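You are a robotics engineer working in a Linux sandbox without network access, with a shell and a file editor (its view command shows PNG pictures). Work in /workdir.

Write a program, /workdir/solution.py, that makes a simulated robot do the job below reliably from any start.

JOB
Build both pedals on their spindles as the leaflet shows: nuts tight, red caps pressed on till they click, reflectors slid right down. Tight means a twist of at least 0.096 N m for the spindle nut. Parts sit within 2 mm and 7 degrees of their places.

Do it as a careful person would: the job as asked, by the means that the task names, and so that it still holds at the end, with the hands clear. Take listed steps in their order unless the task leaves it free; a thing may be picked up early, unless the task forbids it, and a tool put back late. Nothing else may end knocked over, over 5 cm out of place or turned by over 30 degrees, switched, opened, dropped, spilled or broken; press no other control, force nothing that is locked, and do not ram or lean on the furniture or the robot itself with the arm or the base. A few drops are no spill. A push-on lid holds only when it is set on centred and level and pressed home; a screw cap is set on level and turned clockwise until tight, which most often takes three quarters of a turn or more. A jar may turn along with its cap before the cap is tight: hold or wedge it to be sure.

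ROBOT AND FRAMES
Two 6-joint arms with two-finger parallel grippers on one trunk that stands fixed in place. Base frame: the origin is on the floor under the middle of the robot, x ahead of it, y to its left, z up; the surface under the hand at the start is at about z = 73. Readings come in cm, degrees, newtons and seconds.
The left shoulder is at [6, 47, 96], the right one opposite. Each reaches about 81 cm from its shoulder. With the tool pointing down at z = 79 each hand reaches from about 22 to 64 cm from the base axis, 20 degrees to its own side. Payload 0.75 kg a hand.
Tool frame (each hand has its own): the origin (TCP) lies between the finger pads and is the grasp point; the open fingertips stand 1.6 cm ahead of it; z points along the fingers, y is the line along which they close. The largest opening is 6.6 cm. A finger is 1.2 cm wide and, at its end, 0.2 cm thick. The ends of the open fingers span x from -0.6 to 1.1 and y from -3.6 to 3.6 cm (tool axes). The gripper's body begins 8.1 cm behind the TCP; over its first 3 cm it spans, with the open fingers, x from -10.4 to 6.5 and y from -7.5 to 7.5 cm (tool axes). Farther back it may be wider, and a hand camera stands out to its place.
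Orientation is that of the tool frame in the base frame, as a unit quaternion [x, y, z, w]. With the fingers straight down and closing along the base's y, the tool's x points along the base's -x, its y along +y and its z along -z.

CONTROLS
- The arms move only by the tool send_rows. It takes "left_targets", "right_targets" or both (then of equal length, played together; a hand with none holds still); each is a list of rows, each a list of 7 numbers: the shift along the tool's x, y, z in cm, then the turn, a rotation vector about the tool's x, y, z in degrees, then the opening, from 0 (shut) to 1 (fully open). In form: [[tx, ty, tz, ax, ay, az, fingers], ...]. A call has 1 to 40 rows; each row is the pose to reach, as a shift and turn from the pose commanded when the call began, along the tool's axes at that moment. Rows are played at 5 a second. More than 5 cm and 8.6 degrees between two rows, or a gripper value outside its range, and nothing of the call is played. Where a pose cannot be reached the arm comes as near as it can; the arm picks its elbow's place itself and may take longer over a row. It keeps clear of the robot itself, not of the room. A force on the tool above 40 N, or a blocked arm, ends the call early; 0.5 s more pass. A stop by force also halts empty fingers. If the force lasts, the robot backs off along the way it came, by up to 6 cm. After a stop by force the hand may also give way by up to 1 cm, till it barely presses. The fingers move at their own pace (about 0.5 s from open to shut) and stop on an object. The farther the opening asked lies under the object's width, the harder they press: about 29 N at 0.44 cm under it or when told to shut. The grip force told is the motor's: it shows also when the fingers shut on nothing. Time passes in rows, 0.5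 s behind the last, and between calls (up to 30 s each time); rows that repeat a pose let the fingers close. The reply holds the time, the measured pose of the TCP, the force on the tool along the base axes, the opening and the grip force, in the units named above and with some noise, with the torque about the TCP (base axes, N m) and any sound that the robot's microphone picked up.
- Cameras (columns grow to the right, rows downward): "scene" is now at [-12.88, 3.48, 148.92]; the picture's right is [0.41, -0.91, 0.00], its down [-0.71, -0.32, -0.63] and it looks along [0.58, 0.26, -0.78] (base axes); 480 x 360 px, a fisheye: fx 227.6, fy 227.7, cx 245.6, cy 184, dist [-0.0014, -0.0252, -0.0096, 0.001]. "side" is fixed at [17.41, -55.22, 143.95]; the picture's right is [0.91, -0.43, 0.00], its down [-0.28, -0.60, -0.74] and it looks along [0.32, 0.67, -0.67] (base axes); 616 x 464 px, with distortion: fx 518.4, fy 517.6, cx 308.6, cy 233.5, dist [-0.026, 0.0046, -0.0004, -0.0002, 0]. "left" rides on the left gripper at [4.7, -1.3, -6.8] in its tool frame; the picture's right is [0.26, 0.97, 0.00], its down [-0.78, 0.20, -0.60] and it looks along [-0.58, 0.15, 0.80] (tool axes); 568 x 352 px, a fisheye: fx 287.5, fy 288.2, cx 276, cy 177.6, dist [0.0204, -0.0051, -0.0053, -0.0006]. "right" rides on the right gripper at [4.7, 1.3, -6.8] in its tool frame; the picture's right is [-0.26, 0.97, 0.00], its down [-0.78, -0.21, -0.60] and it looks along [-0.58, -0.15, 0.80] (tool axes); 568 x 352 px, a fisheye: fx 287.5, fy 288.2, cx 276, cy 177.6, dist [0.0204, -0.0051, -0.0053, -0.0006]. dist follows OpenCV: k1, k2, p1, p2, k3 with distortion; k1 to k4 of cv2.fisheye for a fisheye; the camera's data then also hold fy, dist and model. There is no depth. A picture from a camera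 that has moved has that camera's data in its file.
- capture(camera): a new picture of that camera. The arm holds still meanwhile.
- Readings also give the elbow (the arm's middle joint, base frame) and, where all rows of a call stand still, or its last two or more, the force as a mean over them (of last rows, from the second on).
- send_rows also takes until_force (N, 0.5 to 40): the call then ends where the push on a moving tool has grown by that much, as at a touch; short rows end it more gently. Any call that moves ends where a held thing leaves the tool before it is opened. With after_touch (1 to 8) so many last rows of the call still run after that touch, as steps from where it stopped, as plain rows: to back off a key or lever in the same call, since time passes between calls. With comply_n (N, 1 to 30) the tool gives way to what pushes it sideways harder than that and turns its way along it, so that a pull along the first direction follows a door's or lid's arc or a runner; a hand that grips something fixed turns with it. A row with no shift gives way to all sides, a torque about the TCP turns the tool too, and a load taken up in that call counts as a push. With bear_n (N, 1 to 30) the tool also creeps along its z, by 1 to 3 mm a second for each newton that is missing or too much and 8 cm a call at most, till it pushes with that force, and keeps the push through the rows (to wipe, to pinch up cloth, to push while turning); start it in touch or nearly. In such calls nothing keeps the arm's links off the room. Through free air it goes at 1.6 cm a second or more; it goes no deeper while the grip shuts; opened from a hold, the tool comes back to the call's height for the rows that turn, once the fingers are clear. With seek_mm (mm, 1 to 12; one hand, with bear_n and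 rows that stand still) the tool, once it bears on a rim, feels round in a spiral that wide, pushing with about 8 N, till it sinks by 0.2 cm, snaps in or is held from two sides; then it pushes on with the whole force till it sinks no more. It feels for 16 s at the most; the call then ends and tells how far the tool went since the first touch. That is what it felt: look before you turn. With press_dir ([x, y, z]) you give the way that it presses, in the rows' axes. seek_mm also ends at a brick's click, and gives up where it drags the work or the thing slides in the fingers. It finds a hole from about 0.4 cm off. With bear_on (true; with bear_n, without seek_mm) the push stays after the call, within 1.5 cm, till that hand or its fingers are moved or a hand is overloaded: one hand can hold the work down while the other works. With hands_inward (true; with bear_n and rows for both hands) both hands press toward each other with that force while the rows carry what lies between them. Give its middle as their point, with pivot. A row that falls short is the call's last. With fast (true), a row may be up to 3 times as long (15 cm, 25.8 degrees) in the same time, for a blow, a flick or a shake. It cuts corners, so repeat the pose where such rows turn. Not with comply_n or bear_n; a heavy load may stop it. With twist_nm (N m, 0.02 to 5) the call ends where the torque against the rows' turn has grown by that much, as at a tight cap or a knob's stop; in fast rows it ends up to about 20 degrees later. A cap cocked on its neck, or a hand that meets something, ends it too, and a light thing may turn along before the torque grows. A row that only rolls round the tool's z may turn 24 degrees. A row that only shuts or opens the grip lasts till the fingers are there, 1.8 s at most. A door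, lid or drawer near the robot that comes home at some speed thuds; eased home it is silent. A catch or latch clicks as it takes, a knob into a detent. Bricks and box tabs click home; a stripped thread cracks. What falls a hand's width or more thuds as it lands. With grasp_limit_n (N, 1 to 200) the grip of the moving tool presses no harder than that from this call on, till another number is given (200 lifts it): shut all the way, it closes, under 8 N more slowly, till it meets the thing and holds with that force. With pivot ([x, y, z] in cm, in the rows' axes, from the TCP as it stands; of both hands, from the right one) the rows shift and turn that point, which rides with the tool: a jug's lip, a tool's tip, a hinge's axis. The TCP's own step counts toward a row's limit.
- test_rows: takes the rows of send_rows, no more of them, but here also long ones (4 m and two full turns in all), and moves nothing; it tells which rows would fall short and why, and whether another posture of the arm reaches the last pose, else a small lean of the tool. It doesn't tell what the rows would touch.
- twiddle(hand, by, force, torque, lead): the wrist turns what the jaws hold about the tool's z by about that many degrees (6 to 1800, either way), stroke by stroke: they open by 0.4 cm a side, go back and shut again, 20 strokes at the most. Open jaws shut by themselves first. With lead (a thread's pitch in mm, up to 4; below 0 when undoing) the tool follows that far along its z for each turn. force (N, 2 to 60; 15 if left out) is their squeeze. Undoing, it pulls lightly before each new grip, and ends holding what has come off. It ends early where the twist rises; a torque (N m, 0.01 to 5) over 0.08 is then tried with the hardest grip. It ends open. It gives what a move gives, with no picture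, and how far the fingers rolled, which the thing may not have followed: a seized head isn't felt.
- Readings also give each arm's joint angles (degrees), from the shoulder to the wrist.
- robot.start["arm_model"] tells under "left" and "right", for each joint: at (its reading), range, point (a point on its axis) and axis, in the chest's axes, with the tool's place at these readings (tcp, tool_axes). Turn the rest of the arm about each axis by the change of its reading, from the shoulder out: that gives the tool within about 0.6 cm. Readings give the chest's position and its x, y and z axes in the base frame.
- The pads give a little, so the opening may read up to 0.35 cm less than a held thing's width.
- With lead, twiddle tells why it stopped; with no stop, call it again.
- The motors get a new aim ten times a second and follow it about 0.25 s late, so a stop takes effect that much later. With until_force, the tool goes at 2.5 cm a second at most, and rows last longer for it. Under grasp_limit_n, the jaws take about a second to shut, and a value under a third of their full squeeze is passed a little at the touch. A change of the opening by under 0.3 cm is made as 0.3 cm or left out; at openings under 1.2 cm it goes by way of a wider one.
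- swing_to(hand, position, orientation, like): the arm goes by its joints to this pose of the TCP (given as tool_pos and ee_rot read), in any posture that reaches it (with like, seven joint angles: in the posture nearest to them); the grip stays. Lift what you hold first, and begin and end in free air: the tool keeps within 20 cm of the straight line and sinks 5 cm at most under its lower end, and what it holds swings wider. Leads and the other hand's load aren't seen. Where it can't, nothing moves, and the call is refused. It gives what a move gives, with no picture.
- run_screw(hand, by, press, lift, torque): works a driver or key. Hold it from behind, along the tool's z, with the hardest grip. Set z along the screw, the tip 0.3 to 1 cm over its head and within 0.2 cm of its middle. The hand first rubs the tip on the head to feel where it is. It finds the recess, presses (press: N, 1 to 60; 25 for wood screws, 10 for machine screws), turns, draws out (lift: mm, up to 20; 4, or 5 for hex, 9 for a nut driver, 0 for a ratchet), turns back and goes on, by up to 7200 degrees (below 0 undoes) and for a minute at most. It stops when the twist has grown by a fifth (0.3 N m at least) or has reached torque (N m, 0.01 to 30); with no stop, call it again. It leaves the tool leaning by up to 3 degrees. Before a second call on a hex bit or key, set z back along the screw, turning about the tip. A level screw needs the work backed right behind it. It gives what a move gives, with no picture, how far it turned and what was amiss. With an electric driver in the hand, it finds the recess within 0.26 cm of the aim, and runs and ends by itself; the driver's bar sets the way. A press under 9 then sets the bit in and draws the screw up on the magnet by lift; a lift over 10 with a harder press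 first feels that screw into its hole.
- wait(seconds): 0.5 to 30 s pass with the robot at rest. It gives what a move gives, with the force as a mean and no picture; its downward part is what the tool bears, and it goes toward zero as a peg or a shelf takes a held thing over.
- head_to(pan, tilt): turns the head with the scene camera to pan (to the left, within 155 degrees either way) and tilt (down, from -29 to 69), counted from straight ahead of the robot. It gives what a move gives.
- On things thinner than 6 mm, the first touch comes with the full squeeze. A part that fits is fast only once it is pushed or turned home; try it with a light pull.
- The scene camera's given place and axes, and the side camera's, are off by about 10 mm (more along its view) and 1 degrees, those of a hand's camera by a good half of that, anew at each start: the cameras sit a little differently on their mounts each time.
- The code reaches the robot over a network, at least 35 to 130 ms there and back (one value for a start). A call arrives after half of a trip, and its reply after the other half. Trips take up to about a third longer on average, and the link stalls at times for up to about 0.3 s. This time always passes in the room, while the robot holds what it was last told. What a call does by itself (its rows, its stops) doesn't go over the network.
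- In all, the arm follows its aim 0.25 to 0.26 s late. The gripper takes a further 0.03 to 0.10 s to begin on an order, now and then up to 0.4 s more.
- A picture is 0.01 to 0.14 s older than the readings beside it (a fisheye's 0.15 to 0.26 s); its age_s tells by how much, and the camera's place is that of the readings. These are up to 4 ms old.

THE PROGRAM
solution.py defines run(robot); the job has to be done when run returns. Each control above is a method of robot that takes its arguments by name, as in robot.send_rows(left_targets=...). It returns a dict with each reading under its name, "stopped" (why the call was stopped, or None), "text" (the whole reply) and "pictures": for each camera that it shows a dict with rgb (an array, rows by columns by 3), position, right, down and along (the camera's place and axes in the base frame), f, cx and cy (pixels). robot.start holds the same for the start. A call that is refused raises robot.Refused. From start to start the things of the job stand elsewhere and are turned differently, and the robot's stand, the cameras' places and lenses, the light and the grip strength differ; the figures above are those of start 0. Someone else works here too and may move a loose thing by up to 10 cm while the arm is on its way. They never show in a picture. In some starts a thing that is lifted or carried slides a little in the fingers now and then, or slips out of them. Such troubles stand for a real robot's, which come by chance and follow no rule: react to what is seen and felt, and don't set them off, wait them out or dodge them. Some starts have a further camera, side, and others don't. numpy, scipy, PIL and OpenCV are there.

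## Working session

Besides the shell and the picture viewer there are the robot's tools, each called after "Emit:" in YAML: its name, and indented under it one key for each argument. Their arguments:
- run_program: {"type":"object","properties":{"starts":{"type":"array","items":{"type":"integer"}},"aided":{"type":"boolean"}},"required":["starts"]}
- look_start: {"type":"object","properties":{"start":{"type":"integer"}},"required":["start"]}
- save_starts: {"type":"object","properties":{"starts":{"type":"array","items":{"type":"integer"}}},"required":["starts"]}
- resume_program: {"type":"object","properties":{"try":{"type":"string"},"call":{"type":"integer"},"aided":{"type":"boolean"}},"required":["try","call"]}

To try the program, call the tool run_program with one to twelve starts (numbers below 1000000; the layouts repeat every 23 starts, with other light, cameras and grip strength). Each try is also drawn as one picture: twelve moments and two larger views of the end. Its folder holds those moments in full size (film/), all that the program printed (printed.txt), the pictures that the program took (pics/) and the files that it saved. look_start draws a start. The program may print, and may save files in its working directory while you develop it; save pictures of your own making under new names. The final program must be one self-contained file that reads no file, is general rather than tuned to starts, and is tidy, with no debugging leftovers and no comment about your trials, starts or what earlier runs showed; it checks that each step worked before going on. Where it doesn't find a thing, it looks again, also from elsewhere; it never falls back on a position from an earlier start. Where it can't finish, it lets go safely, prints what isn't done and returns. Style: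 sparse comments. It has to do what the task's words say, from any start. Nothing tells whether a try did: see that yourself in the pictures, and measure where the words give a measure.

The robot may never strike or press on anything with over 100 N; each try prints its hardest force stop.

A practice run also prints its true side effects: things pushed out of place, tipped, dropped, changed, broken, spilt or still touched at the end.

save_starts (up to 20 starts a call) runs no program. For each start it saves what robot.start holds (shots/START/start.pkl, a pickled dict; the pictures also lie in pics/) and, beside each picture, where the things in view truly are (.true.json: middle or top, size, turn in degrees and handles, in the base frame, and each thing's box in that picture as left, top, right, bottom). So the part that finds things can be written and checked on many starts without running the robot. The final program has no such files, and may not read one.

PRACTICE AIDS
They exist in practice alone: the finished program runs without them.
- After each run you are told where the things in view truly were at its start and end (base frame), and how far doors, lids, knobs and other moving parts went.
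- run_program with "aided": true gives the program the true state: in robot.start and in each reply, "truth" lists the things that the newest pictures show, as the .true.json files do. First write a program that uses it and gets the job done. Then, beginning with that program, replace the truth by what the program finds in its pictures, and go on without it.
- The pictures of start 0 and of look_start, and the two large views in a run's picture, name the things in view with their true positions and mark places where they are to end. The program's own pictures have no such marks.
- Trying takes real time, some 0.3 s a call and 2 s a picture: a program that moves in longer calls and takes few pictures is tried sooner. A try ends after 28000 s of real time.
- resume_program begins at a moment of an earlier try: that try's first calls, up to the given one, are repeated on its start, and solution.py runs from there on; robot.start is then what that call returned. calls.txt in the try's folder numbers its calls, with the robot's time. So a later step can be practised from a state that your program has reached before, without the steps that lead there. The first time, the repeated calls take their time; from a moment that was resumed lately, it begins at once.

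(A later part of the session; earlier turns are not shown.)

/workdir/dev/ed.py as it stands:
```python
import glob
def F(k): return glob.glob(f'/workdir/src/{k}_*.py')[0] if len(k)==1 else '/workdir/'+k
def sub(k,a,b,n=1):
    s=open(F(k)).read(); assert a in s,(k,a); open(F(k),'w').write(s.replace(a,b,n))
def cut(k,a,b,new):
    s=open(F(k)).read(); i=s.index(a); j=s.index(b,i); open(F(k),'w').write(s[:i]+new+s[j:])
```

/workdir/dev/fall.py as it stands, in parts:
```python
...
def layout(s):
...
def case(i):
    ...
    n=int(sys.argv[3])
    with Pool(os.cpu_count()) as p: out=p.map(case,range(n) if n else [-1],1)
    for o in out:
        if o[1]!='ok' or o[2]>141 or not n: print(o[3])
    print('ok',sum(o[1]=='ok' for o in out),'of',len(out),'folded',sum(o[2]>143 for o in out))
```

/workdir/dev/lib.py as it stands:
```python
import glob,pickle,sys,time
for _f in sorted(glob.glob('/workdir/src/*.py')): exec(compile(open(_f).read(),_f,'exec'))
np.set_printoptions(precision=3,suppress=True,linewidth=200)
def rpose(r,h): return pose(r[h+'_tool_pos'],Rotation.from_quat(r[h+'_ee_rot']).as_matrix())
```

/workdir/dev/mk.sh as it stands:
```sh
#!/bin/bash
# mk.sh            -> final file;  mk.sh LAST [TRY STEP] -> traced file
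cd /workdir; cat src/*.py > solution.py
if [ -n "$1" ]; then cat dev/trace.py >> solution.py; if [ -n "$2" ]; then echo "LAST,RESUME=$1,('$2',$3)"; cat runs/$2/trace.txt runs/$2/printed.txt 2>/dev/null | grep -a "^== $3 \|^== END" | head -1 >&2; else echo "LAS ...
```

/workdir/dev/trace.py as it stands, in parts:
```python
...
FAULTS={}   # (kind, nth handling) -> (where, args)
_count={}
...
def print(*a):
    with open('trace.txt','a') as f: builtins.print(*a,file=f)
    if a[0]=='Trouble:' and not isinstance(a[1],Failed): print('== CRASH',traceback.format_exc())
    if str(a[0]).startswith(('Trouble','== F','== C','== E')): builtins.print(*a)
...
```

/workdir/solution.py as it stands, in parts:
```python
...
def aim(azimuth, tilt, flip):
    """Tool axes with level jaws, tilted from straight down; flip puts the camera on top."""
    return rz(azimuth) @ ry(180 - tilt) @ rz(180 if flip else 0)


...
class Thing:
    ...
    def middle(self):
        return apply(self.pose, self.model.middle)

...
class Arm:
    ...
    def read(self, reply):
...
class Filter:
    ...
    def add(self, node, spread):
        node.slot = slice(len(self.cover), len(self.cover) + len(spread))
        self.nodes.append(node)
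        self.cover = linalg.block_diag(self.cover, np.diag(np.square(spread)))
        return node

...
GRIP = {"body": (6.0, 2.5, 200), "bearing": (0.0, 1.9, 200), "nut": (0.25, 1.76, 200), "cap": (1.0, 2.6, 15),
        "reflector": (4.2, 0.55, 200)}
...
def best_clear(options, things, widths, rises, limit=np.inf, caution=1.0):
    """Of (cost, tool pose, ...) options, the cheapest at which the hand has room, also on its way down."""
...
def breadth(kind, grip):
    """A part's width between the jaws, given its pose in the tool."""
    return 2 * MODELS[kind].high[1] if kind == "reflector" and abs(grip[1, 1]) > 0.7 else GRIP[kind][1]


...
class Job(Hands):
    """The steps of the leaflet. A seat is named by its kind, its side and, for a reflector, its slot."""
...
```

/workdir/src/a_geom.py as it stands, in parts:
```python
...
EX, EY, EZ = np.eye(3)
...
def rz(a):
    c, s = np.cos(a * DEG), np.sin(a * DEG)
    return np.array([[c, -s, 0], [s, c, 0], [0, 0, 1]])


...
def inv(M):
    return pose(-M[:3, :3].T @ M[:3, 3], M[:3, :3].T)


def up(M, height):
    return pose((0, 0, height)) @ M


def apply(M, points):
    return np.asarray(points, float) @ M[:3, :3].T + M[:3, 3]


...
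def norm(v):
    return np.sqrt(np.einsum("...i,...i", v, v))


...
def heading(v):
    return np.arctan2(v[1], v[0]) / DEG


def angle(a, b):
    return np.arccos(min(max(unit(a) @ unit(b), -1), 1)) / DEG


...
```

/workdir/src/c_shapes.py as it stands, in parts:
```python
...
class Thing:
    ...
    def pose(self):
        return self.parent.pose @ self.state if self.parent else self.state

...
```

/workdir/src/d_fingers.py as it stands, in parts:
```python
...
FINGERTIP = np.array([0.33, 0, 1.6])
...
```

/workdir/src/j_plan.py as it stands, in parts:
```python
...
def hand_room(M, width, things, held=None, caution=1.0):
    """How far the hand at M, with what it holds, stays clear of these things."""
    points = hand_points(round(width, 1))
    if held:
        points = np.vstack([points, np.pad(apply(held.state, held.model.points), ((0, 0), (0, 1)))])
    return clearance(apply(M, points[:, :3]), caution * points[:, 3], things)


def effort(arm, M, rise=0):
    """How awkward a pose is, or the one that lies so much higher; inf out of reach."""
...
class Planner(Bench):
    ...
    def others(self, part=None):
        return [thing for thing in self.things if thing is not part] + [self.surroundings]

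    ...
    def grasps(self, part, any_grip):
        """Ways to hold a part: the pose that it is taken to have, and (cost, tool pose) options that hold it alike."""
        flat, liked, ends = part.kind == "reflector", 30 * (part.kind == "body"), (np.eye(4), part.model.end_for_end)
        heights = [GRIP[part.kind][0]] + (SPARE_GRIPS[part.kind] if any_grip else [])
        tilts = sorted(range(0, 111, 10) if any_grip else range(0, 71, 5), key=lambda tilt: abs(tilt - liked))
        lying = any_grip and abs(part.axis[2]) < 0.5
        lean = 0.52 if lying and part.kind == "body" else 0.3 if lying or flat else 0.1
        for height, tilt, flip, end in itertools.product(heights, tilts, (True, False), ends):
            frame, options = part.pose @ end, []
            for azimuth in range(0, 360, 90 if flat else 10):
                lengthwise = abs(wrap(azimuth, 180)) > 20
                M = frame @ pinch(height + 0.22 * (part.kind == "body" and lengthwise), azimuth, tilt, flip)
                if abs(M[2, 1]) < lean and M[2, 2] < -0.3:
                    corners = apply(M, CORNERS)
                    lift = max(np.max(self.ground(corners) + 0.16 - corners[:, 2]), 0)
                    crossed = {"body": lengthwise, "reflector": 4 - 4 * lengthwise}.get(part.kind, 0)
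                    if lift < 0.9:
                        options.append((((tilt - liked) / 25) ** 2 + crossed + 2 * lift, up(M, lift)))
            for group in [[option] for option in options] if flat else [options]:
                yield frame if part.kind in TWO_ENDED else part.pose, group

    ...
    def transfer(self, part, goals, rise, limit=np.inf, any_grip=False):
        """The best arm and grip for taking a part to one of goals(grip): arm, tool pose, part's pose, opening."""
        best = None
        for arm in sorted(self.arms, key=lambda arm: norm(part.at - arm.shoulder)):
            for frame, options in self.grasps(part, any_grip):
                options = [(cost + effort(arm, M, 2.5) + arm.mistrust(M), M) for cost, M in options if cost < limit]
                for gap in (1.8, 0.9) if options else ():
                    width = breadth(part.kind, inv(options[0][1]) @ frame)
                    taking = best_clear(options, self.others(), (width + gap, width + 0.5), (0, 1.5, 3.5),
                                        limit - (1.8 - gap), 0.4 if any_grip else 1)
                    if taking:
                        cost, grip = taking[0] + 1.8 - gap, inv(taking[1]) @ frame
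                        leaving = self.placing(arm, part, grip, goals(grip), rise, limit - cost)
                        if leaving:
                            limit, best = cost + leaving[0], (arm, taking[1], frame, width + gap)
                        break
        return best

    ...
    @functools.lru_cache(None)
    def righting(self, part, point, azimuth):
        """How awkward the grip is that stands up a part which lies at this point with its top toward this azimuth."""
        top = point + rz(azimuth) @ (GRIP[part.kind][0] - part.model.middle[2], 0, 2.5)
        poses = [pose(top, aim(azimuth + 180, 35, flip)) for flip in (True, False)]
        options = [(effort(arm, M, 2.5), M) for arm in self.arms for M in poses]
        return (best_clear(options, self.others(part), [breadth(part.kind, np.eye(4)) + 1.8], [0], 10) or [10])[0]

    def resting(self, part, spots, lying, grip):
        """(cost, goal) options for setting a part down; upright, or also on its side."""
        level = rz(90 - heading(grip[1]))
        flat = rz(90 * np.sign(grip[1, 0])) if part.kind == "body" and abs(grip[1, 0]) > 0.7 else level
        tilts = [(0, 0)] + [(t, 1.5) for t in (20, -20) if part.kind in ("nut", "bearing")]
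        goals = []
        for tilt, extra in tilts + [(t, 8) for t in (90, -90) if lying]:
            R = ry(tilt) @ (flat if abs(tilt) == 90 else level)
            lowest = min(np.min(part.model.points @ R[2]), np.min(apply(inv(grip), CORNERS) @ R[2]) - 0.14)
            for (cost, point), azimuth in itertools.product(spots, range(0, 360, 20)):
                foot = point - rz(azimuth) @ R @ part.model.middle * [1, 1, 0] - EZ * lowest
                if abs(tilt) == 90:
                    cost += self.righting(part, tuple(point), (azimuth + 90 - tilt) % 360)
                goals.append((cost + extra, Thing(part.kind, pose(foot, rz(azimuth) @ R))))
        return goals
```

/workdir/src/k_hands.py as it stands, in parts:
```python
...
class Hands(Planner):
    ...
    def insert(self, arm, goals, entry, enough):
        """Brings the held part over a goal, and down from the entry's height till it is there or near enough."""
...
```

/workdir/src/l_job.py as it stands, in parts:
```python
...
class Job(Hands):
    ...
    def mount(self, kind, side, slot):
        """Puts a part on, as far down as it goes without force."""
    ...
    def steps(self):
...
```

```bash
cd /workdir/dev; python - <<'E'
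from ed import *
sub('j','for gap in (1.8, 0.9) if options else ():','for gap in (1.8, 0.9, 0.5)[:2 + any_grip] if options else ():')
E
cat > /tmp/dbg.py <<'E'
import sys; sys.path.insert(0,'/workdir/dev'); sys.argv=['','-','body','0','0','x']
from fall import *
for i in (4,9,17,19,41,47,50,54,59,64,66):
    b,part=case(i); print(i,part.middle,'%.0f'%heading(part.axis),end=' ')
    arm=min(b.arms,key=lambda a:norm(part.at-a.shoulder))
    opts=[(c+effort(arm,M,2.5),M) for f,o in b.grasps(part,True) for c,M in o]; ok=[o for o in opts if o[0]<np.inf]
    rooms=[(min(hand_room(up(M,r),3,b.others(),caution=.4) for r in (0,1.5)),c,M) for c,M in ok]
    print(len(ok),'dist %.0f'%norm((part.middle-arm.shoulder)[:2]))
    for r,c,M in sorted(rooms,key=lambda x:-x[0])[:2]:
        g=inv(part.pose)@M
        print('     room %.2f cost %.1f tilt %.0f lean %.2f ptilt %.0f z %.1f'%(r,c,angle(M[:3,2],-EZ),M[2,1],angle(g[:3,2],-EZ),apply(g,FINGERTIP)[2]),[(t.kind,float(round(hand_room(M,3,[t],caution=.4),2))) for t in b.others() if hand_room(M,3,[t],caution=.4)<.05])
E
python /tmp/dbg.py
```

```text
4 [ 66.739 -11.809  75.45 ] -6 100 dist 70
     room -0.21 cost 4.2 tilt 41 lean 0.17 ptilt 130 z 3.2 [('body', -0.21)]
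     room -0.28 cost 2.5 tilt 41 lean -0.17 ptilt 130 z 2.2 [('body', -0.28)]
9 [64.097 18.08  75.45 ] 32 210 dist 65
     room 0.16 cost 12.6 tilt 22 lean 0.17 ptilt 110 z 4.0 []
     room 0.16 cost 5.0 tilt 22 lean 0.17 ptilt 110 z 4.1 []
17 [62.366  5.726 75.45 ] -87 59 dist 70
     room -0.30 cost 2.5 tilt 44 lean -0.34 ptilt 130 z 2.2 [('body', -0.3)]
     room -0.31 cost 12.9 tilt 36 lean 0.50 ptilt 110 z 3.0 [('body', -0.31)]
19 [65.742 19.544 75.45 ] -95 147 dist 66
     room -0.11 cost 8.6 tilt 20 lean -0.34 ptilt 90 z 3.9 [('body', -0.11)]
     room -0.11 cost 8.5 tilt 20 lean 0.34 ptilt 90 z 2.9 [('body', -0.11)]
41 [55.215 21.755 75.45 ] -8 541 dist 55
     room 0.00 cost 4.1 tilt 22 lean 0.17 ptilt 110 z 4.1 [('bearing', 0.0)]
     room 0.00 cost 4.0 tilt 22 lean -0.17 ptilt 110 z 4.1 [('bearing', 0.0)]
47 [66.047 10.023 75.45 ] 36 14 dist 71
     room -0.31 cost 12.8 tilt 36 lean -0.50 ptilt 110 z 3.0 [('body', -0.31)]
     room -0.32 cost 5.2 tilt 36 lean -0.50 ptilt 110 z 3.1 [('body', -0.32)]
50 [ 61.348 -11.7    75.45 ] 119 147 dist 66
     room 0.09 cost 4.7 tilt 36 lean -0.50 ptilt 70 z 6.7 []
     room -0.01 cost 4.7 tilt 36 lean 0.50 ptilt 70 z 6.7 [('body', -0.01)]
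54 [65.916 -3.135 75.45 ] -100 0 dist 78
59 [66.352 20.947 75.45 ] -93 147 dist 66
     room -0.11 cost 8.3 tilt 20 lean -0.34 ptilt 90 z 3.1 [('body', -0.11)]
     room -0.11 cost 8.6 tilt 20 lean -0.34 ptilt 90 z 4.1 [('body', -0.11)]
64 [65.98   8.249 75.45 ] -86 18 dist 71
     room -0.34 cost 5.2 tilt 41 lean 0.50 ptilt 120 z 3.1 [('board', -0.04), ('body', -0.01), ('body', -0.34)]
     room -0.34 cost 5.6 tilt 36 lean 0.50 ptilt 110 z 2.1 [('body', -0.34)]
66 [66.281 -8.747 75.45 ] 31 127 dist 71
     room -0.12 cost 4.6 tilt 40 lean -0.00 ptilt 130 z 3.2 [('body', -0.12)]
     room -0.21 cost 4.7 tilt 41 lean -0.17 ptilt 130 z 3.2 [('body', -0.21)]
```

```bash
cd /workdir/dev; python - <<'E'
from ed import *
sub('j','''        lean = 0.52 if lying and part.kind == "body" else 0.3 if lying or flat else 0.1
''','''        caged = lying and part.kind == "body"
        lean = 0.52 if caged else 0.3 if lying or flat else 0.1
''')
sub('j','''                    if lift < 0.9:
                        options.append((((tilt - liked) / 25) ** 2 + crossed + 2 * lift, up(M, lift)))
''','''                    cost = ((tilt - liked) / 25) ** 2 + crossed + 2 * lift
                    if lift < 0.9:
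                        options += [(cost, up(M, lift))] + [(cost + 6, up(M, lift + 0.4))] * caged
''')
E
sed -i 's/range(n) if n else \[-1\]/eval(os.environ.get("C","0")) or (range(n) if n else [-1])/; s/or not n: print/or not n or "C" in os.environ: print/' fall.py
C='[4,9,17,19,41,47,50,54,59,64,66]' timeout 500 python fall.py - body 70
```

```text
4 (67,-12) y-6  top0 FAILED a body lies where no hand can take it 2s
9 (64,18) y32 L31/e51>(32,27,t90) L35/e113 top120 ok 6s
17 (62,6) y-87  top0 FAILED a body lies where no hand can take it 2s
19 (66,20) y-95 L20/e40>(32,36,t90) L35/e106 top125 ok 4s
41 (55,22) y-8 L30/e93>(32,33,t90) L35/e125 top128 ok 8s
47 (66,10) y36  top0 FAILED a body lies where no hand can take it 1s
50 (61,-12) y119 R36/e47>(32,-30,t0) R25/e108 top120 ok 5s
54 (66,-3) y-100 R41/e43>(32,-30,t0) R25/e113 top119 ok 4s
59 (66,21) y-93 L20/e40>(32,33,t90) L35/e104 top121 ok 4s
64 (66,8) y-86  top0 FAILED a body lies where no hand can take it 1s
66 (66,-9) y31 R40/e47>(32,-21,t90) R35/e111 top119 ok 5s
ok 7 of 11 folded 0
```

```bash
cd /workdir/dev
sed -i "s#glob.glob('/workdir/src/\*.py')#glob.glob(__import__('os').environ.get('SRC','/workdir/src')+'/*.py')#" lib.py
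cat > plans.py <<'E'
from fall import *
def one(s):
    LOG[:]=[]; b=layout(s); out=[]
    for st in b.steps()[3:]:
        LOG[:]=[]
        try: b.mount(*(st[2:]+(0,))[:3])
        except Failed as e: LOG.append('FAILED '+str(e))
        out.append('%d %s: %s'%(s,st[0],' '.join(LOG)))
        if st[2]=='body': p=b.mounted['body',st[3],0]; p.state=pose(p.state[:3,3],rz(90))
    return '\n'.join(out)
if __name__=='__main__':
    with Pool(2) as p: print('\n'.join(p.map(one,range(23),1)))
E
timeout 250 python plans.py > /tmp/new.txt; SRC=/workdir/old/src_060 timeout 250 python plans.py > /tmp/old.txt; wc -l /tmp/new.txt; grep FAILED /tmp/new.txt; diff /tmp/old.txt /tmp/new.txt
```

```text
0 /tmp/new.txt
1,276d0
< 0 the left body: L40/e59
< 0 the right body: R35/e63
< 0 the left bearing: L10/e65
< 0 the right bearing: R10/e67
< 0 the left nut: L10/e96
< 0 the right nut: R10/e91
< 0 the left cap: L40/e73>(44,24,t90) L25/e83
< 0 the right cap: R10/e93
< 0 the left inner reflector: L15/e93
< 0 the left outer reflector: L5/e76
< 0 the right inner reflector: R15/e94
< 0 the right outer reflector: R5/e77
< 1 the left body: L40/e51
< 1 the right body: R40/e62
< 1 the left bearing: L15/e60
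< 1 the right bearing: R10/e76
< 1 the left nut: L10/e101
< 1 the right nut: R10/e76
< 1 the left cap: L10/e100
< 1 the right cap: R10/e94
< 1 the left inner reflector: L15/e87
< 1 the left outer reflector: L10/e72
< 1 the right inner reflector: R15/e98
< 1 the right outer reflector: R5/e84
< 2 the left body: L30/e67
< 2 the right body: R40/e59
< 2 the left bearing: L10/e74
< 2 the right bearing: R15/e62
< 2 the left nut: L10/e99
< 2 the right nut: R10/e101
< 2 the left cap: L10/e88
< 2 the right cap: R13/e104
< 2 the left inner reflector: L15/e98
< 2 the left outer reflector: L5/e82
< 2 the right inner reflector: R15/e88
< 2 the right outer reflector: R5/e68
< 3 the left body: L45/e53
< 3 the right body: R35/e65
< 3 the left bearing: L10/e74
< 3 the right bearing: R15/e62
< 3 the left nut: L10/e103
< 3 the right nut: R10/e87
< 3 the left cap: L10/e103
< 3 the right cap: R10/e74
< 3 the left inner reflector: L15/e98
< 3 the left outer reflector: L5/e82
< 3 the right inner reflector: R15/e88
< 3 the right outer reflector: R5/e68
< 4 the left body: L40/e51
< 4 the right body: R35/e66
< 4 the left bearing: L10/e74
< 4 the right bearing: R15/e62
< 4 the left nut: L10/e83
< 4 the right nut: R10/e101
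< 4 the left cap: L10/e102
< 4 the right cap: R10/e90
< 4 the left inner reflector: L15/e98
< 4 the left outer reflector: L5/e82
< 4 the right inner reflector: R15/e88
< 4 the right outer reflector: R5/e68
< 5 the left body: L40/e55
< 5 the right body: R30/e64
< 5 the left bearing: L10/e65
< 5 the right bearing: R10/e67
< 5 the left nut: L45/e135
< 5 the right nut: R10/e96
< 5 the left cap: L10/e98
< 5 the right cap: R10/e92
< 5 the left inner reflector: L15/e93
< 5 the left outer reflector: L5/e76
< 5 the right inner reflector: R15/e94
< 5 the right outer reflector: R5/e77
< 6 the left body: L30/e67
< 6 the right body: R40/e61
< 6 the left bearing: L10/e65
< 6 the right bearing: R10/e67
< 6 the left nut: L10/e101
< 6 the right nut: R10/e104
< 6 the left cap: L10/e86
< 6 the right cap: R10/e82
< 6 the left inner reflector: L15/e93
< 6 the left outer reflector: L5/e76
< 6 the right inner reflector: R15/e94
< 6 the right outer reflector: R5/e77
< 7 the left body: L30/e72
< 7 the right body: R45/e42
< 7 the left bearing: L10/e65
< 7 the right bearing: R10/e67
< 7 the left nut: L10/e101
< 7 the right nut: R10/e104
< 7 the left cap: L10/e81
< 7 the right cap: R10/e88
< 7 the left inner reflector: L15/e93
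< 7 the left outer reflector: L5/e76
< 7 the right inner reflector: R15/e94
< 7 the right outer reflector: R5/e77
< 8 the left body: L25/e78
< 8 the right body: R50/e42
< 8 the left bearing: L10/e74
< 8 the right bearing: R15/e62
< 8 the left nut: L10/e101
< 8 the right nut: R10/e101
< 8 the left cap: L10/e91
< 8 the right cap: R10/e99
< 8 the left inner reflector: L15/e98
< 8 the left outer reflector: L5/e82
< 8 the right inner reflector: R15/e88
< 8 the right outer reflector: R5/e68
< 9 the left body: L35/e65
< 9 the right body: R35/e57
< 9 the left bearing: L10/e74
< 9 the right bearing: R15/e62
< 9 the left nut: L10/e83
< 9 the right nut: R10/e100
< 9 the left cap: L10/e79
< 9 the right cap: R10/e78
< 9 the left inner reflector: L15/e98
< 9 the left outer reflector: L5/e82
< 9 the right inner reflector: R15/e88
< 9 the right outer reflector: R5/e68
< 10 the left body: L35/e57
< 10 the right body: R35/e60
< 10 the left bearing: L15/e60
< 10 the right bearing: R10/e76
< 10 the left nut: L10/e101
< 10 the right nut: R10/e89
< 10 the left cap: L10/e87
< 10 the right cap: R10/e89
< 10 the left inner reflector: L15/e87
< 10 the left outer reflector: L10/e72
< 10 the right inner reflector: R15/e98
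< 10 the right outer reflector: R5/e84
< 11 the left body: L30/e64
< 11 the right body: R50/e49
< 11 the left bearing: L10/e74
< 11 the right bearing: R15/e62
< 11 the left nut: L10/e92
< 11 the right nut: R10/e85
< 11 the left cap: L10/e75
< 11 the right cap: R10/e82
< 11 the left inner reflector: L15/e98
< 11 the left outer reflector: L5/e82
< 11 the right inner reflector: R15/e88
< 11 the right outer reflector: R5/e68
< 12 the left body: L30/e72
< 12 the right body: R30/e66
< 12 the left bearing: L10/e74
< 12 the right bearing: R15/e62
< 12 the left nut: L45/e123
< 12 the right nut: R10/e101
< 12 the left cap: L10/e81
< 12 the right cap: R10/e99
< 12 the left inner reflector: L15/e98
< 12 the left outer reflector: L5/e82
< 12 the right inner reflector: R15/e88
< 12 the right outer reflector: R5/e68
< 13 the left body: L40/e55
< 13 the right body: R40/e53
< 13 the left bearing: L10/e74
< 13 the right bearing: R15/e62
< 13 the left nut: L10/e100
< 13 the right nut: R10/e93
< 13 the left cap: L10/e77
< 13 the right cap: R10/e92
< 13 the left inner reflector: L15/e98
< 13 the left outer reflector: L5/e82
< 13 the right inner reflector: R15/e88
< 13 the right outer reflector: R5/e68
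< 14 the left body: L30/e69
< 14 the right body: R25/e92
< 14 the left bearing: L15/e60
< 14 the right bearing: R10/e76
< 14 the left nut: L10/e101
< 14 the right nut: R10/e87
< 14 the left cap: L40/e72>(44,24,t90) L30/e82
< 14 the right cap: R10/e102
< 14 the left inner reflector: L15/e87
< 14 the left outer reflector: L10/e72
< 14 the right inner reflector: R15/e98
< 14 the right outer reflector: R5/e84
< 15 the left body: L35/e58
< 15 the right body: R30/e65
< 15 the left bearing: L15/e60
< 15 the right bearing: R10/e76
< 15 the left nut: L10/e103
< 15 the right nut: R10/e81
< 15 the left cap: L10/e92
< 15 the right cap: R10/e105
< 15 the left inner reflector: L15/e87
< 15 the left outer reflector: L10/e72
< 15 the right inner reflector: R15/e98
< 15 the right outer reflector: R5/e84
< 16 the left body: L45/e54
< 16 the right body: R35/e55
< 16 the left bearing: L10/e74
< 16 the right bearing: R15/e62
< 16 the left nut: L10/e101
< 16 the right nut: R10/e92
< 16 the left cap: L10/e92
< 16 the right cap: R10/e74
< 16 the left inner reflector: L15/e98
< 16 the left outer reflector: L5/e82
< 16 the right inner reflector: R15/e88
< 16 the right outer reflector: R5/e68
< 17 the left body: L35/e54
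< 17 the right body: R25/e71
< 17 the left bearing: L15/e60
< 17 the right bearing: R10/e76
< 17 the left nut: L10/e101
< 17 the right nut: R10/e112
< 17 the left cap: L40/e77>(44,24,t90) L30/e81
< 17 the right cap: R10/e98
< 17 the left inner reflector: L15/e87
< 17 the left outer reflector: L10/e72
< 17 the right inner reflector: R15/e98
< 17 the right outer reflector: R5/e84
< 18 the left body: L35/e67
< 18 the right body: L50/e42
< 18 the left bearing: L10/e74
< 18 the right bearing: R15/e62
< 18 the left nut: L10/e92
< 18 the right nut: R10/e89
< 18 the left cap: L10/e94
< 18 the right cap: R10/e90
< 18 the left inner reflector: L15/e98
< 18 the left outer reflector: L5/e82
< 18 the right inner reflector: R15/e88
< 18 the right outer reflector: R5/e68
< 19 the left body: L40/e63
< 19 the right body: R30/e65
< 19 the left bearing: L10/e74
< 19 the right bearing: R15/e62
< 19 the left nut: L10/e113
< 19 the right nut: R10/e101
< 19 the left cap: L40/e84>(44,24,t90) L25/e83
< 19 the right cap: R10/e74
< 19 the left inner reflector: L15/e98
< 19 the left outer reflector: L5/e82
< 19 the right inner reflector: R15/e88
< 19 the right outer reflector: R5/e68
< 20 the left body: L40/e55
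< 20 the right body: R45/e45
< 20 the left bearing: L10/e74
< 20 the right bearing: R15/e62
< 20 the left nut: L40/e128
< 20 the right nut: R10/e77
< 20 the left cap: L10/e87
< 20 the right cap: R10/e75
< 20 the left inner reflector: L15/e98
< 20 the left outer reflector: L5/e82
< 20 the right inner reflector: R15/e88
< 20 the right outer reflector: R5/e68
< 21 the left body: L40/e56
< 21 the right body: R30/e58
< 21 the left bearing: L15/e60
< 21 the right bearing: R10/e76
< 21 the left nut: FAILED a nut lies where no hand can take it
< 21 the right nut: R10/e94
< 21 the left cap: L10/e101
< 21 the right cap: R10/e93
< 21 the left inner reflector: L15/e87
< 21 the left outer reflector: L10/e72
< 21 the right inner reflector: R15/e98
< 21 the right outer reflector: R5/e84
< 22 the left body: L35/e61
< 22 the right body: R35/e60
< 22 the left bearing: L10/e74
< 22 the right bearing: R15/e62
< 22 the left nut: L41/e113
< 22 the right nut: R10/e104
< 22 the left cap: L10/e78
< 22 the right cap: R40/e80>(44,-24,t90) R35/e78
< 22 the left inner reflector: L15/e98
< 22 the left outer reflector: L5/e82
< 22 the right inner reflector: R15/e88
< 22 the right outer reflector: R5/e68
multiprocessing.pool.RemoteTraceback: 
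"""
Traceback (most recent call last):
  File "/workdir/dev/plans.py", line 6, in one
    try: b.mount(*(st[2:]+(0,))[:3])
         ~~~~~~~^^^^^^^^^^^^^^^^^^^^
  File "/workdir/src/l_job.py", line 195, in mount
    arm = self.fetch(part, side, goals, entry - let_go + 1)
  File "/workdir/src/k_hands.py", line 188, in fetch
    self.restage(part, side)
    ~~~~~~~~~~~~^^^^^^^^^^^^
  File "/workdir/src/k_hands.py", line 172, in restage
    plan = self.transfer(part, goals, 2.5, any_grip=any_grip)
  File "/workdir/src/j_plan.py", line 183, in transfer
    for frame, options in self.grasps(part, any_grip):
                          ~~~~~~~~~~~^^^^^^^^^^^^^^^^
  File "/workdir/src/j_plan.py", line 169, in grasps
    options += [(cost, up(M, lift))] + [(cost + 6, up(M, lift + 0.4))] * caged
                                       ~~~~~~~~~~~~~~~~~~~~~~~~~~~~~~~~^~~~~~~
TypeError: can't multiply sequence by non-int of type 'numpy.bool'
"""

The above exception was the direct cause of the following exception:

Traceback (most recent call last):
  File "/workdir/dev/plans.py", line 12, in <module>
    with Pool(2) as p: print('\n'.join(p.map(one,range(23),1)))
                                       ~~~~~^^^^^^^^^^^^^^^^^
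TypeError: can't multiply sequence by non-int of type 'numpy.bool'
```

```bash
cd /workdir/dev; for k in cap reflector nut bearing; do echo $k; timeout 140 python fall.py - $k 24 | tail -6; done
```

```text
cap
ok 24 of 24 folded 0
reflector
4 (54,-28) y16 R45/e120 top122 FAILED there is no free way for the hand 1s
ok 23 of 24 folded 0
nut
ok 24 of 24 folded 0
bearing
4 (55,-23) y13  top0 FAILED a bearing lies where no hand can take it 1s
18 (59,-10) y-68  top0 FAILED a bearing lies where no hand can take it 1s
ok 22 of 24 folded 0
```

```bash
cd /workdir/dev; python - <<'E'
from ed import *
sub('j','''                        options += [(cost, up(M, lift))] + [(cost + 6, up(M, lift + 0.4))] * caged
''','''                        options += [(cost + 15 * shy, up(M, lift + shy)) for shy in ((0, 0.4) if caged else (0,))]
''')
E
timeout 400 python plans.py > /tmp/new.txt; wc -l /tmp/new.txt; diff /tmp/old.txt /tmp/new.txt | grep '^[<>]' | head -40; cat rf.py
```

```text
276 /tmp/new.txt
< 0 the left cap: L40/e73>(44,24,t90) L25/e83
> 0 the left cap: L40/e75>(37,21,t90) L40/e106
< 19 the left cap: L40/e84>(44,24,t90) L25/e83
> 19 the left cap: L40/e84>(44,21,t90) L40/e56
_run=run
def run(robot):
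    r=np.random.default_rng(int(sum(robot.start['right_joint angles'])*10+robot.start['pictures']['left']['rgb'].sum()))
    for k,p,n in (('body',.4,3),('bearing',.4,3),('nut',.5,3),('cap',.6,3),('reflector',1,3),('reflector',.7,6)):
        if r.random()<p: FAULTS[k,int(r.integers(1,n))]=('mid',round(float(r.uniform(.02,1)),2))
    _run(robot)
```

```bash
cd /workdir/dev; python - <<'E'
from ed import *
sub('j','''                if abs(tilt) == 90:
''','''                if abs(tilt) == 90 and part.kind == "body":
''')
sub('j','''    def righting(self, part, point, azimuth):
        """How awkward the grip is that stands up a part which lies at this point with its top toward this azimuth."""
        top = point + rz(azimuth) @ (GRIP[part.kind][0] - part.model.middle[2], 0, 2.5)
        poses = [pose(top, aim(azimuth + 180, 35, flip)) for flip in (True, False)]
        options = [(effort(arm, M, 2.5), M) for arm in self.arms for M in poses]
        return (best_clear(options, self.others(part), [breadth(part.kind, np.eye(4)) + 1.8], [0], 10) or [10])[0]
''','''    def righting(self, body, point, azimuth):
        """How awkward the grip is that stands up a body which lies at this point with its top toward this azimuth."""
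        poses = [pose(point + rz(azimuth) @ (2.5, 0, 2.5), aim(azimuth + 180, 35, flip)) for flip in (True, False)]
        options = [(effort(arm, M, 2.5), M) for arm in self.arms for M in poses]
        best = best_clear(options, self.others(body), [GRIP["body"][1] + 1.8], [0], 10)
        return best[0] if best else 10
''')
E
cat > bf.py <<'E'
_seen=set(); _att2=Job.attach
def _attach3(s,arm,p):
    _att2(s,arm,p)
    if p.kind=='body' and id(p) not in _seen:
        _seen.add(id(p)); FAULTS['body',_count['body']]=('mid',0.02+0.2*(int(sum(s.robot.start['right_joint angles'])*10)%3==0))
Job.attach=_attach3
E
timeout 100 python fall.py - cap 16 | tail -4; timeout 100 python fall.py - body 12 | tail -4; ./mk.sh 5; cat bf.py >> ../solution.py
```

```text
14 (55,-20) y-74 R31/e52>(34,-27,t90) R40/e79>(34,-27,t90) R40/e79>(34,-27,t90) R40/e79>(34,-27,t90) top120 FAILED there is no good grip on a cap 9s
ok 15 of 16 folded 0
4 (67,-12) y-6  top0 FAILED a body lies where no hand can take it 2s
ok 11 of 12 folded 0
```

Emit:
run_program:
  starts: [306,2,9,12,16,19]
  aided: true

```text
start 306: the program ran to its end; ended at 648 s after 433 calls; force stops 0; side effects: none; picture: runs/064_start306/film.png
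truly, at the start (base frame, cm): pedal body middle [62.5, 20.5, 77.7], turned 122.0 degrees; pedal bearing middle [55.5, 16.0, 75.3], turned -90.0 degrees; amber reflector middle [54.5, 24.0, 77.0], turned -90.0 degrees; amber reflector middle [54.5, 29.5, 77.0], turned -90.0 degrees; pedal body middle [67.1, -6.6, 77.7], turned 72.0 degrees; pedal bearing middle [55.5, -17.0, 75.3], turned -90.0 degrees; amber reflector middle [54.5, -25.0, 77.0], turned -90.0 degrees; amber reflector middle [54.5, -30.5, 77.0], turned -90.0 degrees; spindle nut middle [46.8, 4.9, 74.6], turned -61.0 degrees; dust cap middle [43.9, 20.2, 75.3], turned -136.0 degrees; spindle nut middle [39.5, -17.0, 73.4], turned -142.0 degrees; dust cap middle [42.8, -22.7, 75.3], turned -90.0 degrees; blue nipple driver middle [36.2, 49.0, 79.6], turned -90.0 degrees; rim plug middle [25.3, 47.6, 75.2], turned -90.0 degrees; driver holder middle [36.0, 49.0, 75.3], turned -90.0 degrees; rim plug middle [21.7, 47.6, 75.2], turned -90.0 degrees
truly, at the end (base frame, cm): pedal body middle [45.4, 6.1, 80.3], turned 90.0 degrees; pedal bearing middle [54.7, 16.0, 75.3], turned -90.0 degrees; amber reflector middle [53.7, 24.0, 77.0], turned -90.0 degrees; amber reflector middle [53.7, 29.5, 77.0], turned -90.0 degrees; pedal body middle [45.4, -6.3, 80.3], turned 90.0 degrees; pedal bearing middle [54.7, -17.0, 75.3], turned -90.0 degrees; amber reflector middle [53.6, -25.0, 77.0], turned -90.0 degrees; amber reflector middle [53.6, -30.5, 77.0], turned -90.0 degrees; spindle nut middle [34.9, 20.7, 73.4], turned 128.0 degrees; dust cap middle [43.1, 20.2, 75.3], turned -137.0 degrees; spindle nut middle [39.2, -17.0, 73.4], turned -144.0 degrees; dust cap middle [42.0, -22.7, 75.3], turned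 -90.0 degrees; pedal holder middle [45.4, -0.1, 79.6], turned -90.0 degrees; pedal parts board middle [55.6, -0.5, 74.7], turned -90.0 degrees; blue nipple driver middle [36.2, 49.0, 79.6], turned -90.0 degrees; driver holder middle [36.0, 49.0, 75.3], turned -90.0 degrees
== FAULT ('body', 1) ('mid', 0.02) 191
Trouble: forced drop
== FAULT ('body', 3) ('mid', 0.02) 323
Trouble: forced drop
== END call 433 cpu 24

start 2: the program ran to its end; ended at 768 s after 498 calls; force stops 0; side effects: none; picture: runs/064_start2/film.png
truly, at the start (base frame, cm): pedal body middle [66.1, 23.5, 77.7], turned -23.0 degrees; pedal bearing middle [55.5, 21.0, 75.3], turned -90.0 degrees; amber reflector middle [54.5, 29.0, 77.0], turned -90.0 degrees; amber reflector middle [54.5, 34.5, 77.0], turned -90.0 degrees; pedal body middle [67.6, -16.1, 77.7], turned -52.0 degrees; pedal bearing middle [55.5, -12.0, 75.3], turned -90.0 degrees; amber reflector middle [54.5, -20.0, 77.0], turned -90.0 degrees; amber reflector middle [54.5, -25.5, 77.0], turned -90.0 degrees; spindle nut middle [41.1, 26.9, 74.6], turned 125.0 degrees; dust cap middle [46.5, 29.0, 75.3], turned -90.0 degrees; spindle nut middle [47.0, -12.0, 74.6], turned -90.0 degrees; dust cap middle [39.4, -17.0, 74.6], turned -49.0 degrees; blue nipple driver middle [36.2, 54.0, 79.6], turned -90.0 degrees; pedal parts board middle [56.5, 4.5, 74.7], turned -90.0 degrees; rim plug middle [25.3, 52.6, 75.2], turned -90.0 degrees; pedal holder middle [58.5, 4.5, 79.6], turned -90.0 degrees
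truly, at the end (base frame, cm): pedal body middle [45.2, 6.1, 80.3], turned -92.0 degrees; pedal bearing middle [54.8, 20.7, 75.3], turned -90.0 degrees; amber reflector middle [53.8, 28.7, 77.0], turned -90.0 degrees; amber reflector middle [53.8, 34.2, 77.0], turned -90.0 degrees; pedal body middle [70.4, -7.0, 75.4], turned -48.0 degrees; pedal bearing middle [54.8, -12.3, 75.3], turned -90.0 degrees; amber reflector middle [53.8, -20.3, 77.0], turned -90.0 degrees; amber reflector middle [53.8, -25.8, 77.0], turned -90.0 degrees; spindle nut middle [40.4, 26.6, 74.6], turned 125.0 degrees; dust cap middle [45.8, 28.7, 75.3], turned -90.0 degrees; spindle nut middle [43.6, -24.4, 74.6], turned 70.0 degrees; dust cap middle [39.1, -17.0, 74.7], turned -52.0 degrees; pedal parts board middle [55.8, 4.2, 74.7], turned -90.0 degrees; pedal leaflet middle [84.1, 3.8, 86.3], turned -89.0 degrees; pedal holder middle [44.9, -0.1, 79.6], turned -92.0 degrees; blue nipple driver middle [36.2, 54.0, 79.6], turned -90.0 degrees
== FAULT ('body', 1) ('mid', 0.02) 169
Trouble: forced drop
== FAULT ('body', 3) ('mid', 0.02) 343
Trouble: forced drop
Trouble: the grip on a body is not right
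Trouble: a body lies where no hand can take it
Trouble: stopped in row 3 (right hand): the held thing left the tool; the commanded pose is now the measured one
Trouble: a body lies where no hand can take it
Trouble: the grip on a body is not right
Trouble: a body lies where no hand can take it
== FAILED the right body

start 9: the program ran to its end; ended at 742 s after 519 calls; force stops 0; side effects: none; picture: runs/064_start9/film.png
truly, at the start (base frame, cm): pedal body middle [66.8, 21.1, 77.7], turned 147.0 degrees; pedal bearing middle [55.5, 21.0, 75.3], turned -90.0 degrees; amber reflector middle [54.5, 29.0, 77.0], turned -90.0 degrees; amber reflector middle [54.5, 34.5, 77.0], turned -90.0 degrees; pedal body middle [64.3, -12.4, 77.7], turned -108.0 degrees; pedal bearing middle [55.5, -12.0, 75.3], turned -90.0 degrees; amber reflector middle [54.5, -20.0, 77.0], turned -90.0 degrees; amber reflector middle [54.5, -25.5, 77.0], turned -90.0 degrees; spindle nut middle [43.1, 20.3, 74.6], turned -76.0 degrees; dust cap middle [49.8, 29.4, 75.3], turned 134.0 degrees; spindle nut middle [39.5, -15.5, 73.4], turned 114.0 degrees; dust cap middle [43.7, -18.3, 75.3], turned -90.0 degrees; blue nipple driver middle [36.2, 54.0, 79.6], turned -90.0 degrees; pedal parts board middle [56.5, 4.5, 74.7], turned -90.0 degrees; pedal holder middle [58.5, 4.5, 79.6], turned -90.0 degrees; rim plug middle [25.3, 52.6, 75.2], turned -90.0 degrees
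truly, at the end (base frame, cm): pedal body middle [44.7, 6.2, 80.3], turned 90.0 degrees; pedal bearing middle [54.5, 20.7, 75.3], turned -81.0 degrees; amber reflector middle [53.6, 28.6, 77.0], turned -90.0 degrees; amber reflector middle [53.6, 34.1, 77.0], turned -90.0 degrees; pedal body middle [44.5, -6.3, 80.3], turned -92.0 degrees; pedal bearing middle [54.7, -12.3, 75.3], turned -90.0 degrees; amber reflector middle [53.6, -20.4, 77.0], turned -90.0 degrees; amber reflector middle [53.6, -25.9, 77.0], turned -90.0 degrees; spindle nut middle [42.3, 19.9, 74.6], turned -76.0 degrees; dust cap middle [48.9, 29.0, 75.3], turned 134.0 degrees; spindle nut middle [39.2, -15.5, 73.4], turned 113.0 degrees; dust cap middle [42.8, -18.7, 75.3], turned -90.0 degrees; pedal holder middle [44.6, 0.0, 79.6], turned -91.0 degrees; pedal parts board middle [55.6, 4.1, 74.7], turned -90.0 degrees; blue nipple driver middle [36.2, 54.0, 79.6], turned -90.0 degrees; driver holder middle [36.0, 54.0, 75.3], turned -90.0 degrees
== FAULT ('body', 1) ('mid', 0.22) 144
Trouble: forced drop
Trouble: a body has been moved
== FAULT ('body', 5) ('mid', 0.22) 412
Trouble: forced drop
== END call 519 cpu 47

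start 12: the program ran to its end; ended at 617 s after 458 calls; force stops 0; side effects: none; picture: runs/064_start12/film.png
truly, at the start (base frame, cm): pedal body middle [63.3, 21.0, 77.7], turned -62.0 degrees; pedal bearing middle [55.5, 21.0, 75.3], turned -90.0 degrees; amber reflector middle [54.5, 29.0, 77.0], turned -90.0 degrees; amber reflector middle [54.5, 34.5, 77.0], turned -90.0 degrees; pedal body middle [59.4, -15.8, 77.7], turned 92.0 degrees; pedal bearing middle [55.5, -12.0, 75.3], turned -90.0 degrees; amber reflector middle [54.5, -20.0, 77.0], turned -90.0 degrees; amber reflector middle [54.5, -25.5, 77.0], turned -90.0 degrees; spindle nut middle [39.7, 19.1, 73.9], turned 92.0 degrees; dust cap middle [49.2, 29.9, 75.3], turned 30.0 degrees; spindle nut middle [49.7, -12.5, 74.6], turned -63.0 degrees; dust cap middle [41.3, -15.2, 75.3], turned -23.0 degrees; blue nipple driver middle [36.2, 54.0, 79.6], turned -90.0 degrees; driver holder middle [36.0, 54.0, 75.3], turned -90.0 degrees; pedal holder middle [58.5, 4.5, 79.6], turned -90.0 degrees; pedal parts board middle [56.5, 4.5, 74.7], turned -90.0 degrees
truly, at the end (base frame, cm): pedal body middle [44.8, 6.5, 80.3], turned -90.0 degrees; pedal bearing middle [54.6, 20.7, 75.3], turned -90.0 degrees; amber reflector middle [53.5, 28.6, 77.0], turned -90.0 degrees; amber reflector middle [53.5, 34.1, 77.0], turned -90.0 degrees; pedal body middle [44.7, -5.9, 80.3], turned 88.0 degrees; pedal bearing middle [54.6, -12.3, 75.3], turned -90.0 degrees; amber reflector middle [53.5, -20.4, 77.0], turned -90.0 degrees; amber reflector middle [53.6, -25.9, 77.0], turned -90.0 degrees; spindle nut middle [39.5, 19.1, 73.9], turned 90.0 degrees; dust cap middle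 [48.2, 29.5, 75.3], turned 29.0 degrees; spindle nut middle [37.0, -24.1, 73.4], turned 137.0 degrees; dust cap middle [40.3, -15.6, 75.3], turned -23.0 degrees; pedal holder middle [44.7, 0.3, 79.6], turned -91.0 degrees; pedal parts board middle [55.5, 4.1, 74.7], turned -90.0 degrees; blue nipple driver middle [36.2, 54.0, 79.6], turned -90.0 degrees; rim plug middle [25.3, 52.6, 75.2], turned -90.0 degrees
== FAULT ('body', 1) ('mid', 0.02) 178
Trouble: forced drop
== FAULT ('body', 3) ('mid', 0.02) 311
Trouble: forced drop
== END call 458 cpu 22

start 16: the program ran to its end; ended at 769 s after 447 calls; force stops 0; side effects: none; picture: runs/064_start16/film.png
truly, at the start (base frame, cm): pedal body middle [69.4, 16.6, 77.7], turned -72.0 degrees; pedal bearing middle [55.5, 21.0, 75.3], turned -90.0 degrees; amber reflector middle [54.5, 29.0, 77.0], turned -90.0 degrees; amber reflector middle [54.5, 34.5, 77.0], turned -90.0 degrees; pedal body middle [65.5, -12.4, 77.7], turned -2.0 degrees; pedal bearing middle [55.5, -12.0, 75.3], turned -90.0 degrees; amber reflector middle [54.5, -20.0, 77.0], turned -90.0 degrees; amber reflector middle [54.5, -25.5, 77.0], turned -90.0 degrees; spindle nut middle [35.4, 20.4, 73.4], turned 58.0 degrees; dust cap middle [41.9, 23.7, 75.3], turned 140.0 degrees; spindle nut middle [34.9, -6.2, 73.4], turned -101.0 degrees; dust cap middle [46.5, -20.0, 75.3], turned -90.0 degrees; blue nipple driver middle [36.2, 54.0, 79.6], turned -90.0 degrees; pedal parts board middle [56.5, 4.5, 74.7], turned -90.0 degrees; pedal holder middle [58.5, 4.5, 79.6], turned -90.0 degrees; driver holder middle [36.0, 54.0, 75.3], turned -90.0 degrees
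truly, at the end (base frame, cm): pedal body middle [45.0, 6.5, 80.3], turned -88.0 degrees; pedal bearing middle [54.6, 20.7, 75.3], turned -90.0 degrees; amber reflector middle [53.6, 28.7, 77.0], turned -90.0 degrees; amber reflector middle [53.6, 34.2, 77.0], turned -90.0 degrees; pedal body middle [64.8, -7.7, 75.5], turned -5.0 degrees; pedal bearing middle [54.7, -12.3, 75.3], turned -90.0 degrees; amber reflector middle [53.6, -20.3, 77.0], turned -90.0 degrees; amber reflector middle [53.6, -25.8, 77.0], turned -90.0 degrees; spindle nut middle [35.4, 20.4, 73.4], turned 58.0 degrees; dust cap middle [41.0, 23.4, 75.3], turned 140.0 degrees; spindle nut middle [34.9, -6.2, 73.4], turned -101.0 degrees; dust cap middle [45.6, -20.3, 75.3], turned -90.0 degrees; pedal parts board middle [55.6, 4.2, 74.7], turned -90.0 degrees; pedal holder middle [45.2, 0.3, 79.6], turned -88.0 degrees; pedal leaflet middle [83.7, 5.6, 86.3], turned -91.0 degrees; blue nipple driver middle [36.2, 54.0, 79.6], turned -90.0 degrees
Trouble: a body has been moved
== FAULT ('body', 1) ('mid', 0.02) 176
Trouble: forced drop
== FAULT ('body', 3) ('mid', 0.02) 305
Trouble: stopped in row 6 (right hand): the held thing left the tool; the commanded pose is now the measured one
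Trouble: a body does not lie as it seemed to
Trouble: a body lies where no hand can take it
Trouble: a body does not lie as it seemed to
Trouble: a body lies where no hand can take it
Trouble: a body lies where no hand can take it
Trouble: a body does not lie as it seemed to
== FAILED the right body

start 19: the program ran to its end; ended at 802 s after 519 calls; force stops 0; side effects: none; picture: runs/064_start19/film.png
truly, at the start (base frame, cm): pedal body middle [68.6, 23.2, 77.7], turned -113.0 degrees; pedal bearing middle [55.5, 21.0, 75.3], turned -90.0 degrees; amber reflector middle [54.5, 29.0, 77.0], turned -90.0 degrees; amber reflector middle [54.5, 34.5, 77.0], turned -90.0 degrees; pedal body middle [62.8, -17.7, 77.7], turned -19.0 degrees; pedal bearing middle [55.5, -12.0, 75.3], turned -90.0 degrees; amber reflector middle [54.5, -20.0, 77.0], turned -90.0 degrees; amber reflector middle [54.5, -25.5, 77.0], turned -90.0 degrees; spindle nut middle [35.7, 25.7, 73.4], turned -98.0 degrees; dust cap middle [35.8, 23.2, 74.1], turned -92.0 degrees; spindle nut middle [39.8, -13.5, 73.4], turned 139.0 degrees; dust cap middle [45.5, -18.2, 75.3], turned 76.0 degrees; blue nipple driver middle [36.2, 54.0, 79.6], turned -90.0 degrees; driver holder middle [36.0, 54.0, 75.3], turned -90.0 degrees; rim plug middle [25.3, 52.6, 75.2], turned -90.0 degrees; rim plug middle [21.7, 52.6, 75.2], turned -90.0 degrees
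truly, at the end (base frame, cm): pedal body middle [44.6, 6.3, 80.3], turned -91.0 degrees; pedal bearing middle [54.6, 20.6, 75.3], turned -90.0 degrees; amber reflector middle [53.6, 28.6, 77.0], turned -90.0 degrees; amber reflector middle [53.6, 34.1, 77.0], turned -90.0 degrees; pedal body middle [44.5, -6.0, 80.3], turned -92.0 degrees; pedal bearing middle [54.6, -12.3, 75.3], turned -90.0 degrees; amber reflector middle [53.6, -20.4, 77.0], turned -90.0 degrees; amber reflector middle [53.6, -25.9, 77.0], turned -90.0 degrees; dust cap middle [35.8, 23.2, 74.1], turned -92.0 degrees; spindle nut middle [39.2, -13.5, 73.4], turned 140.0 degrees; dust cap middle [44.6, -18.6, 75.3], turned 76.0 degrees; pedal holder middle [44.6, 0.1, 79.6], turned -91.0 degrees; pedal parts board middle [55.6, 4.1, 74.7], turned -90.0 degrees; blue nipple driver middle [36.2, 54.0, 79.6], turned -90.0 degrees; driver holder middle [36.0, 54.0, 75.3], turned -90.0 degrees; plug rack middle [23.5, 58.0, 74.1], turned -90.0 degrees
== FAULT ('body', 1) ('mid', 0.22) 148
Trouble: forced drop
== FAULT ('body', 3) ('mid', 0.22) 289
Trouble: forced drop
== END call 519 cpu 44
```

```bash
cd /workdir; dev/mk.sh; cp solution.py old/final_065.py; diff old/final_060.py solution.py; awk 'length>120' solution.py | wc -l; python -c "import ast;ast.parse(open('solution.py').read())"
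```

```text
566c566
< LOWEST, HIGHEST = np.array([-170, -95, 28, -170, 12, -174.5]), np.array([170, 69, 170, 170, 124, 174.5])
---
> LOWEST, HIGHEST = np.array([-170, -95, 28, -170, 12, -174.5]), np.array([170, 69, 142, 170, 124, 174.5])
589c589
<         self.held, self.locked, self.clicked, self.tint = None, False, False, np.zeros(3)
---
>         self.held, self.locked, self.clicked, self.tint, self.unreached = None, False, False, np.zeros(3), []
643a644,648
>     def mistrust(self, M):
>         """What a pose costs for being like one that the arm has failed to get to."""
>         gaps = [unstep(inv(M) @ failed) for failed in self.unreached]
>         return sum(5 for gap in gaps if norm(gap[:3]) < 2 and norm(gap[3:]) < 18)
> 
1276c1281
< SPARE_GRIPS = {"body": [3.2, 4.2], "bearing": [0.15], "nut": [0.4], "cap": [0.55, 1.5], "reflector": [2.8, 4.9]}
---
> SPARE_GRIPS = {"body": [2.2, 3.2, 4.2], "bearing": [0.15], "nut": [0.4], "cap": [0.55, 1.5], "reflector": [2.8, 4.9]}
1425a1431,1433
>         lying = any_grip and abs(part.axis[2]) < 0.5
>         caged = lying and part.kind == "body"
>         lean = 0.52 if caged else 0.3 if lying or flat else 0.1
1431c1439
<                 if abs(M[2, 1]) < (0.3 if flat or any_grip and abs(part.axis[2]) < 0.5 else 0.1) and M[2, 2] < -0.3:
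---
>                 if abs(M[2, 1]) < lean and M[2, 2] < -0.3:
1434a1443
>                     cost = ((tilt - liked) / 25) ** 2 + crossed + 2 * lift
1436c1445
<                         options.append((((tilt - liked) / 25) ** 2 + crossed + 2 * lift, up(M, lift)))
---
>                         options += [(cost + 15 * shy, up(M, lift + shy)) for shy in ((0, 0.4) if caged else (0,))]
1451,1452c1460,1461
<                 options = [(cost + effort(arm, M, 2.5), M) for cost, M in options if cost < limit]
<                 for gap in (1.8, 0.9) if options else ():
---
>                 options = [(cost + effort(arm, M, 2.5) + arm.mistrust(M), M) for cost, M in options if cost < limit]
>                 for gap in (1.8, 0.9, 0.5)[:2 + any_grip] if options else ():
1465a1475
>         self.righting.cache_clear()
1481a1492,1499
>     @functools.lru_cache(None)
>     def righting(self, body, point, azimuth):
>         """How awkward the grip is that stands up a body which lies at this point with its top toward this azimuth."""
>         poses = [pose(point + rz(azimuth) @ (2.5, 0, 2.5), aim(azimuth + 180, 35, flip)) for flip in (True, False)]
>         options = [(effort(arm, M, 2.5), M) for arm in self.arms for M in poses]
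>         best = best_clear(options, self.others(body), [GRIP["body"][1] + 1.8], [0], 10)
>         return best[0] if best else 10
> 
1484a1503
>         flat = rz(90 * np.sign(grip[1, 0])) if part.kind == "body" and abs(grip[1, 0]) > 0.7 else level
1488c1507
<             R = ry(tilt) @ level
---
>             R = ry(tilt) @ (flat if abs(tilt) == 90 else level)
1491a1511,1512
>                 if abs(tilt) == 90 and part.kind == "body":
>                     cost += self.righting(part, tuple(point), (azimuth + 90 - tilt) % 360)
1591a1613
>             arm.unreached.append(part.pose @ inv(grip))
0
```

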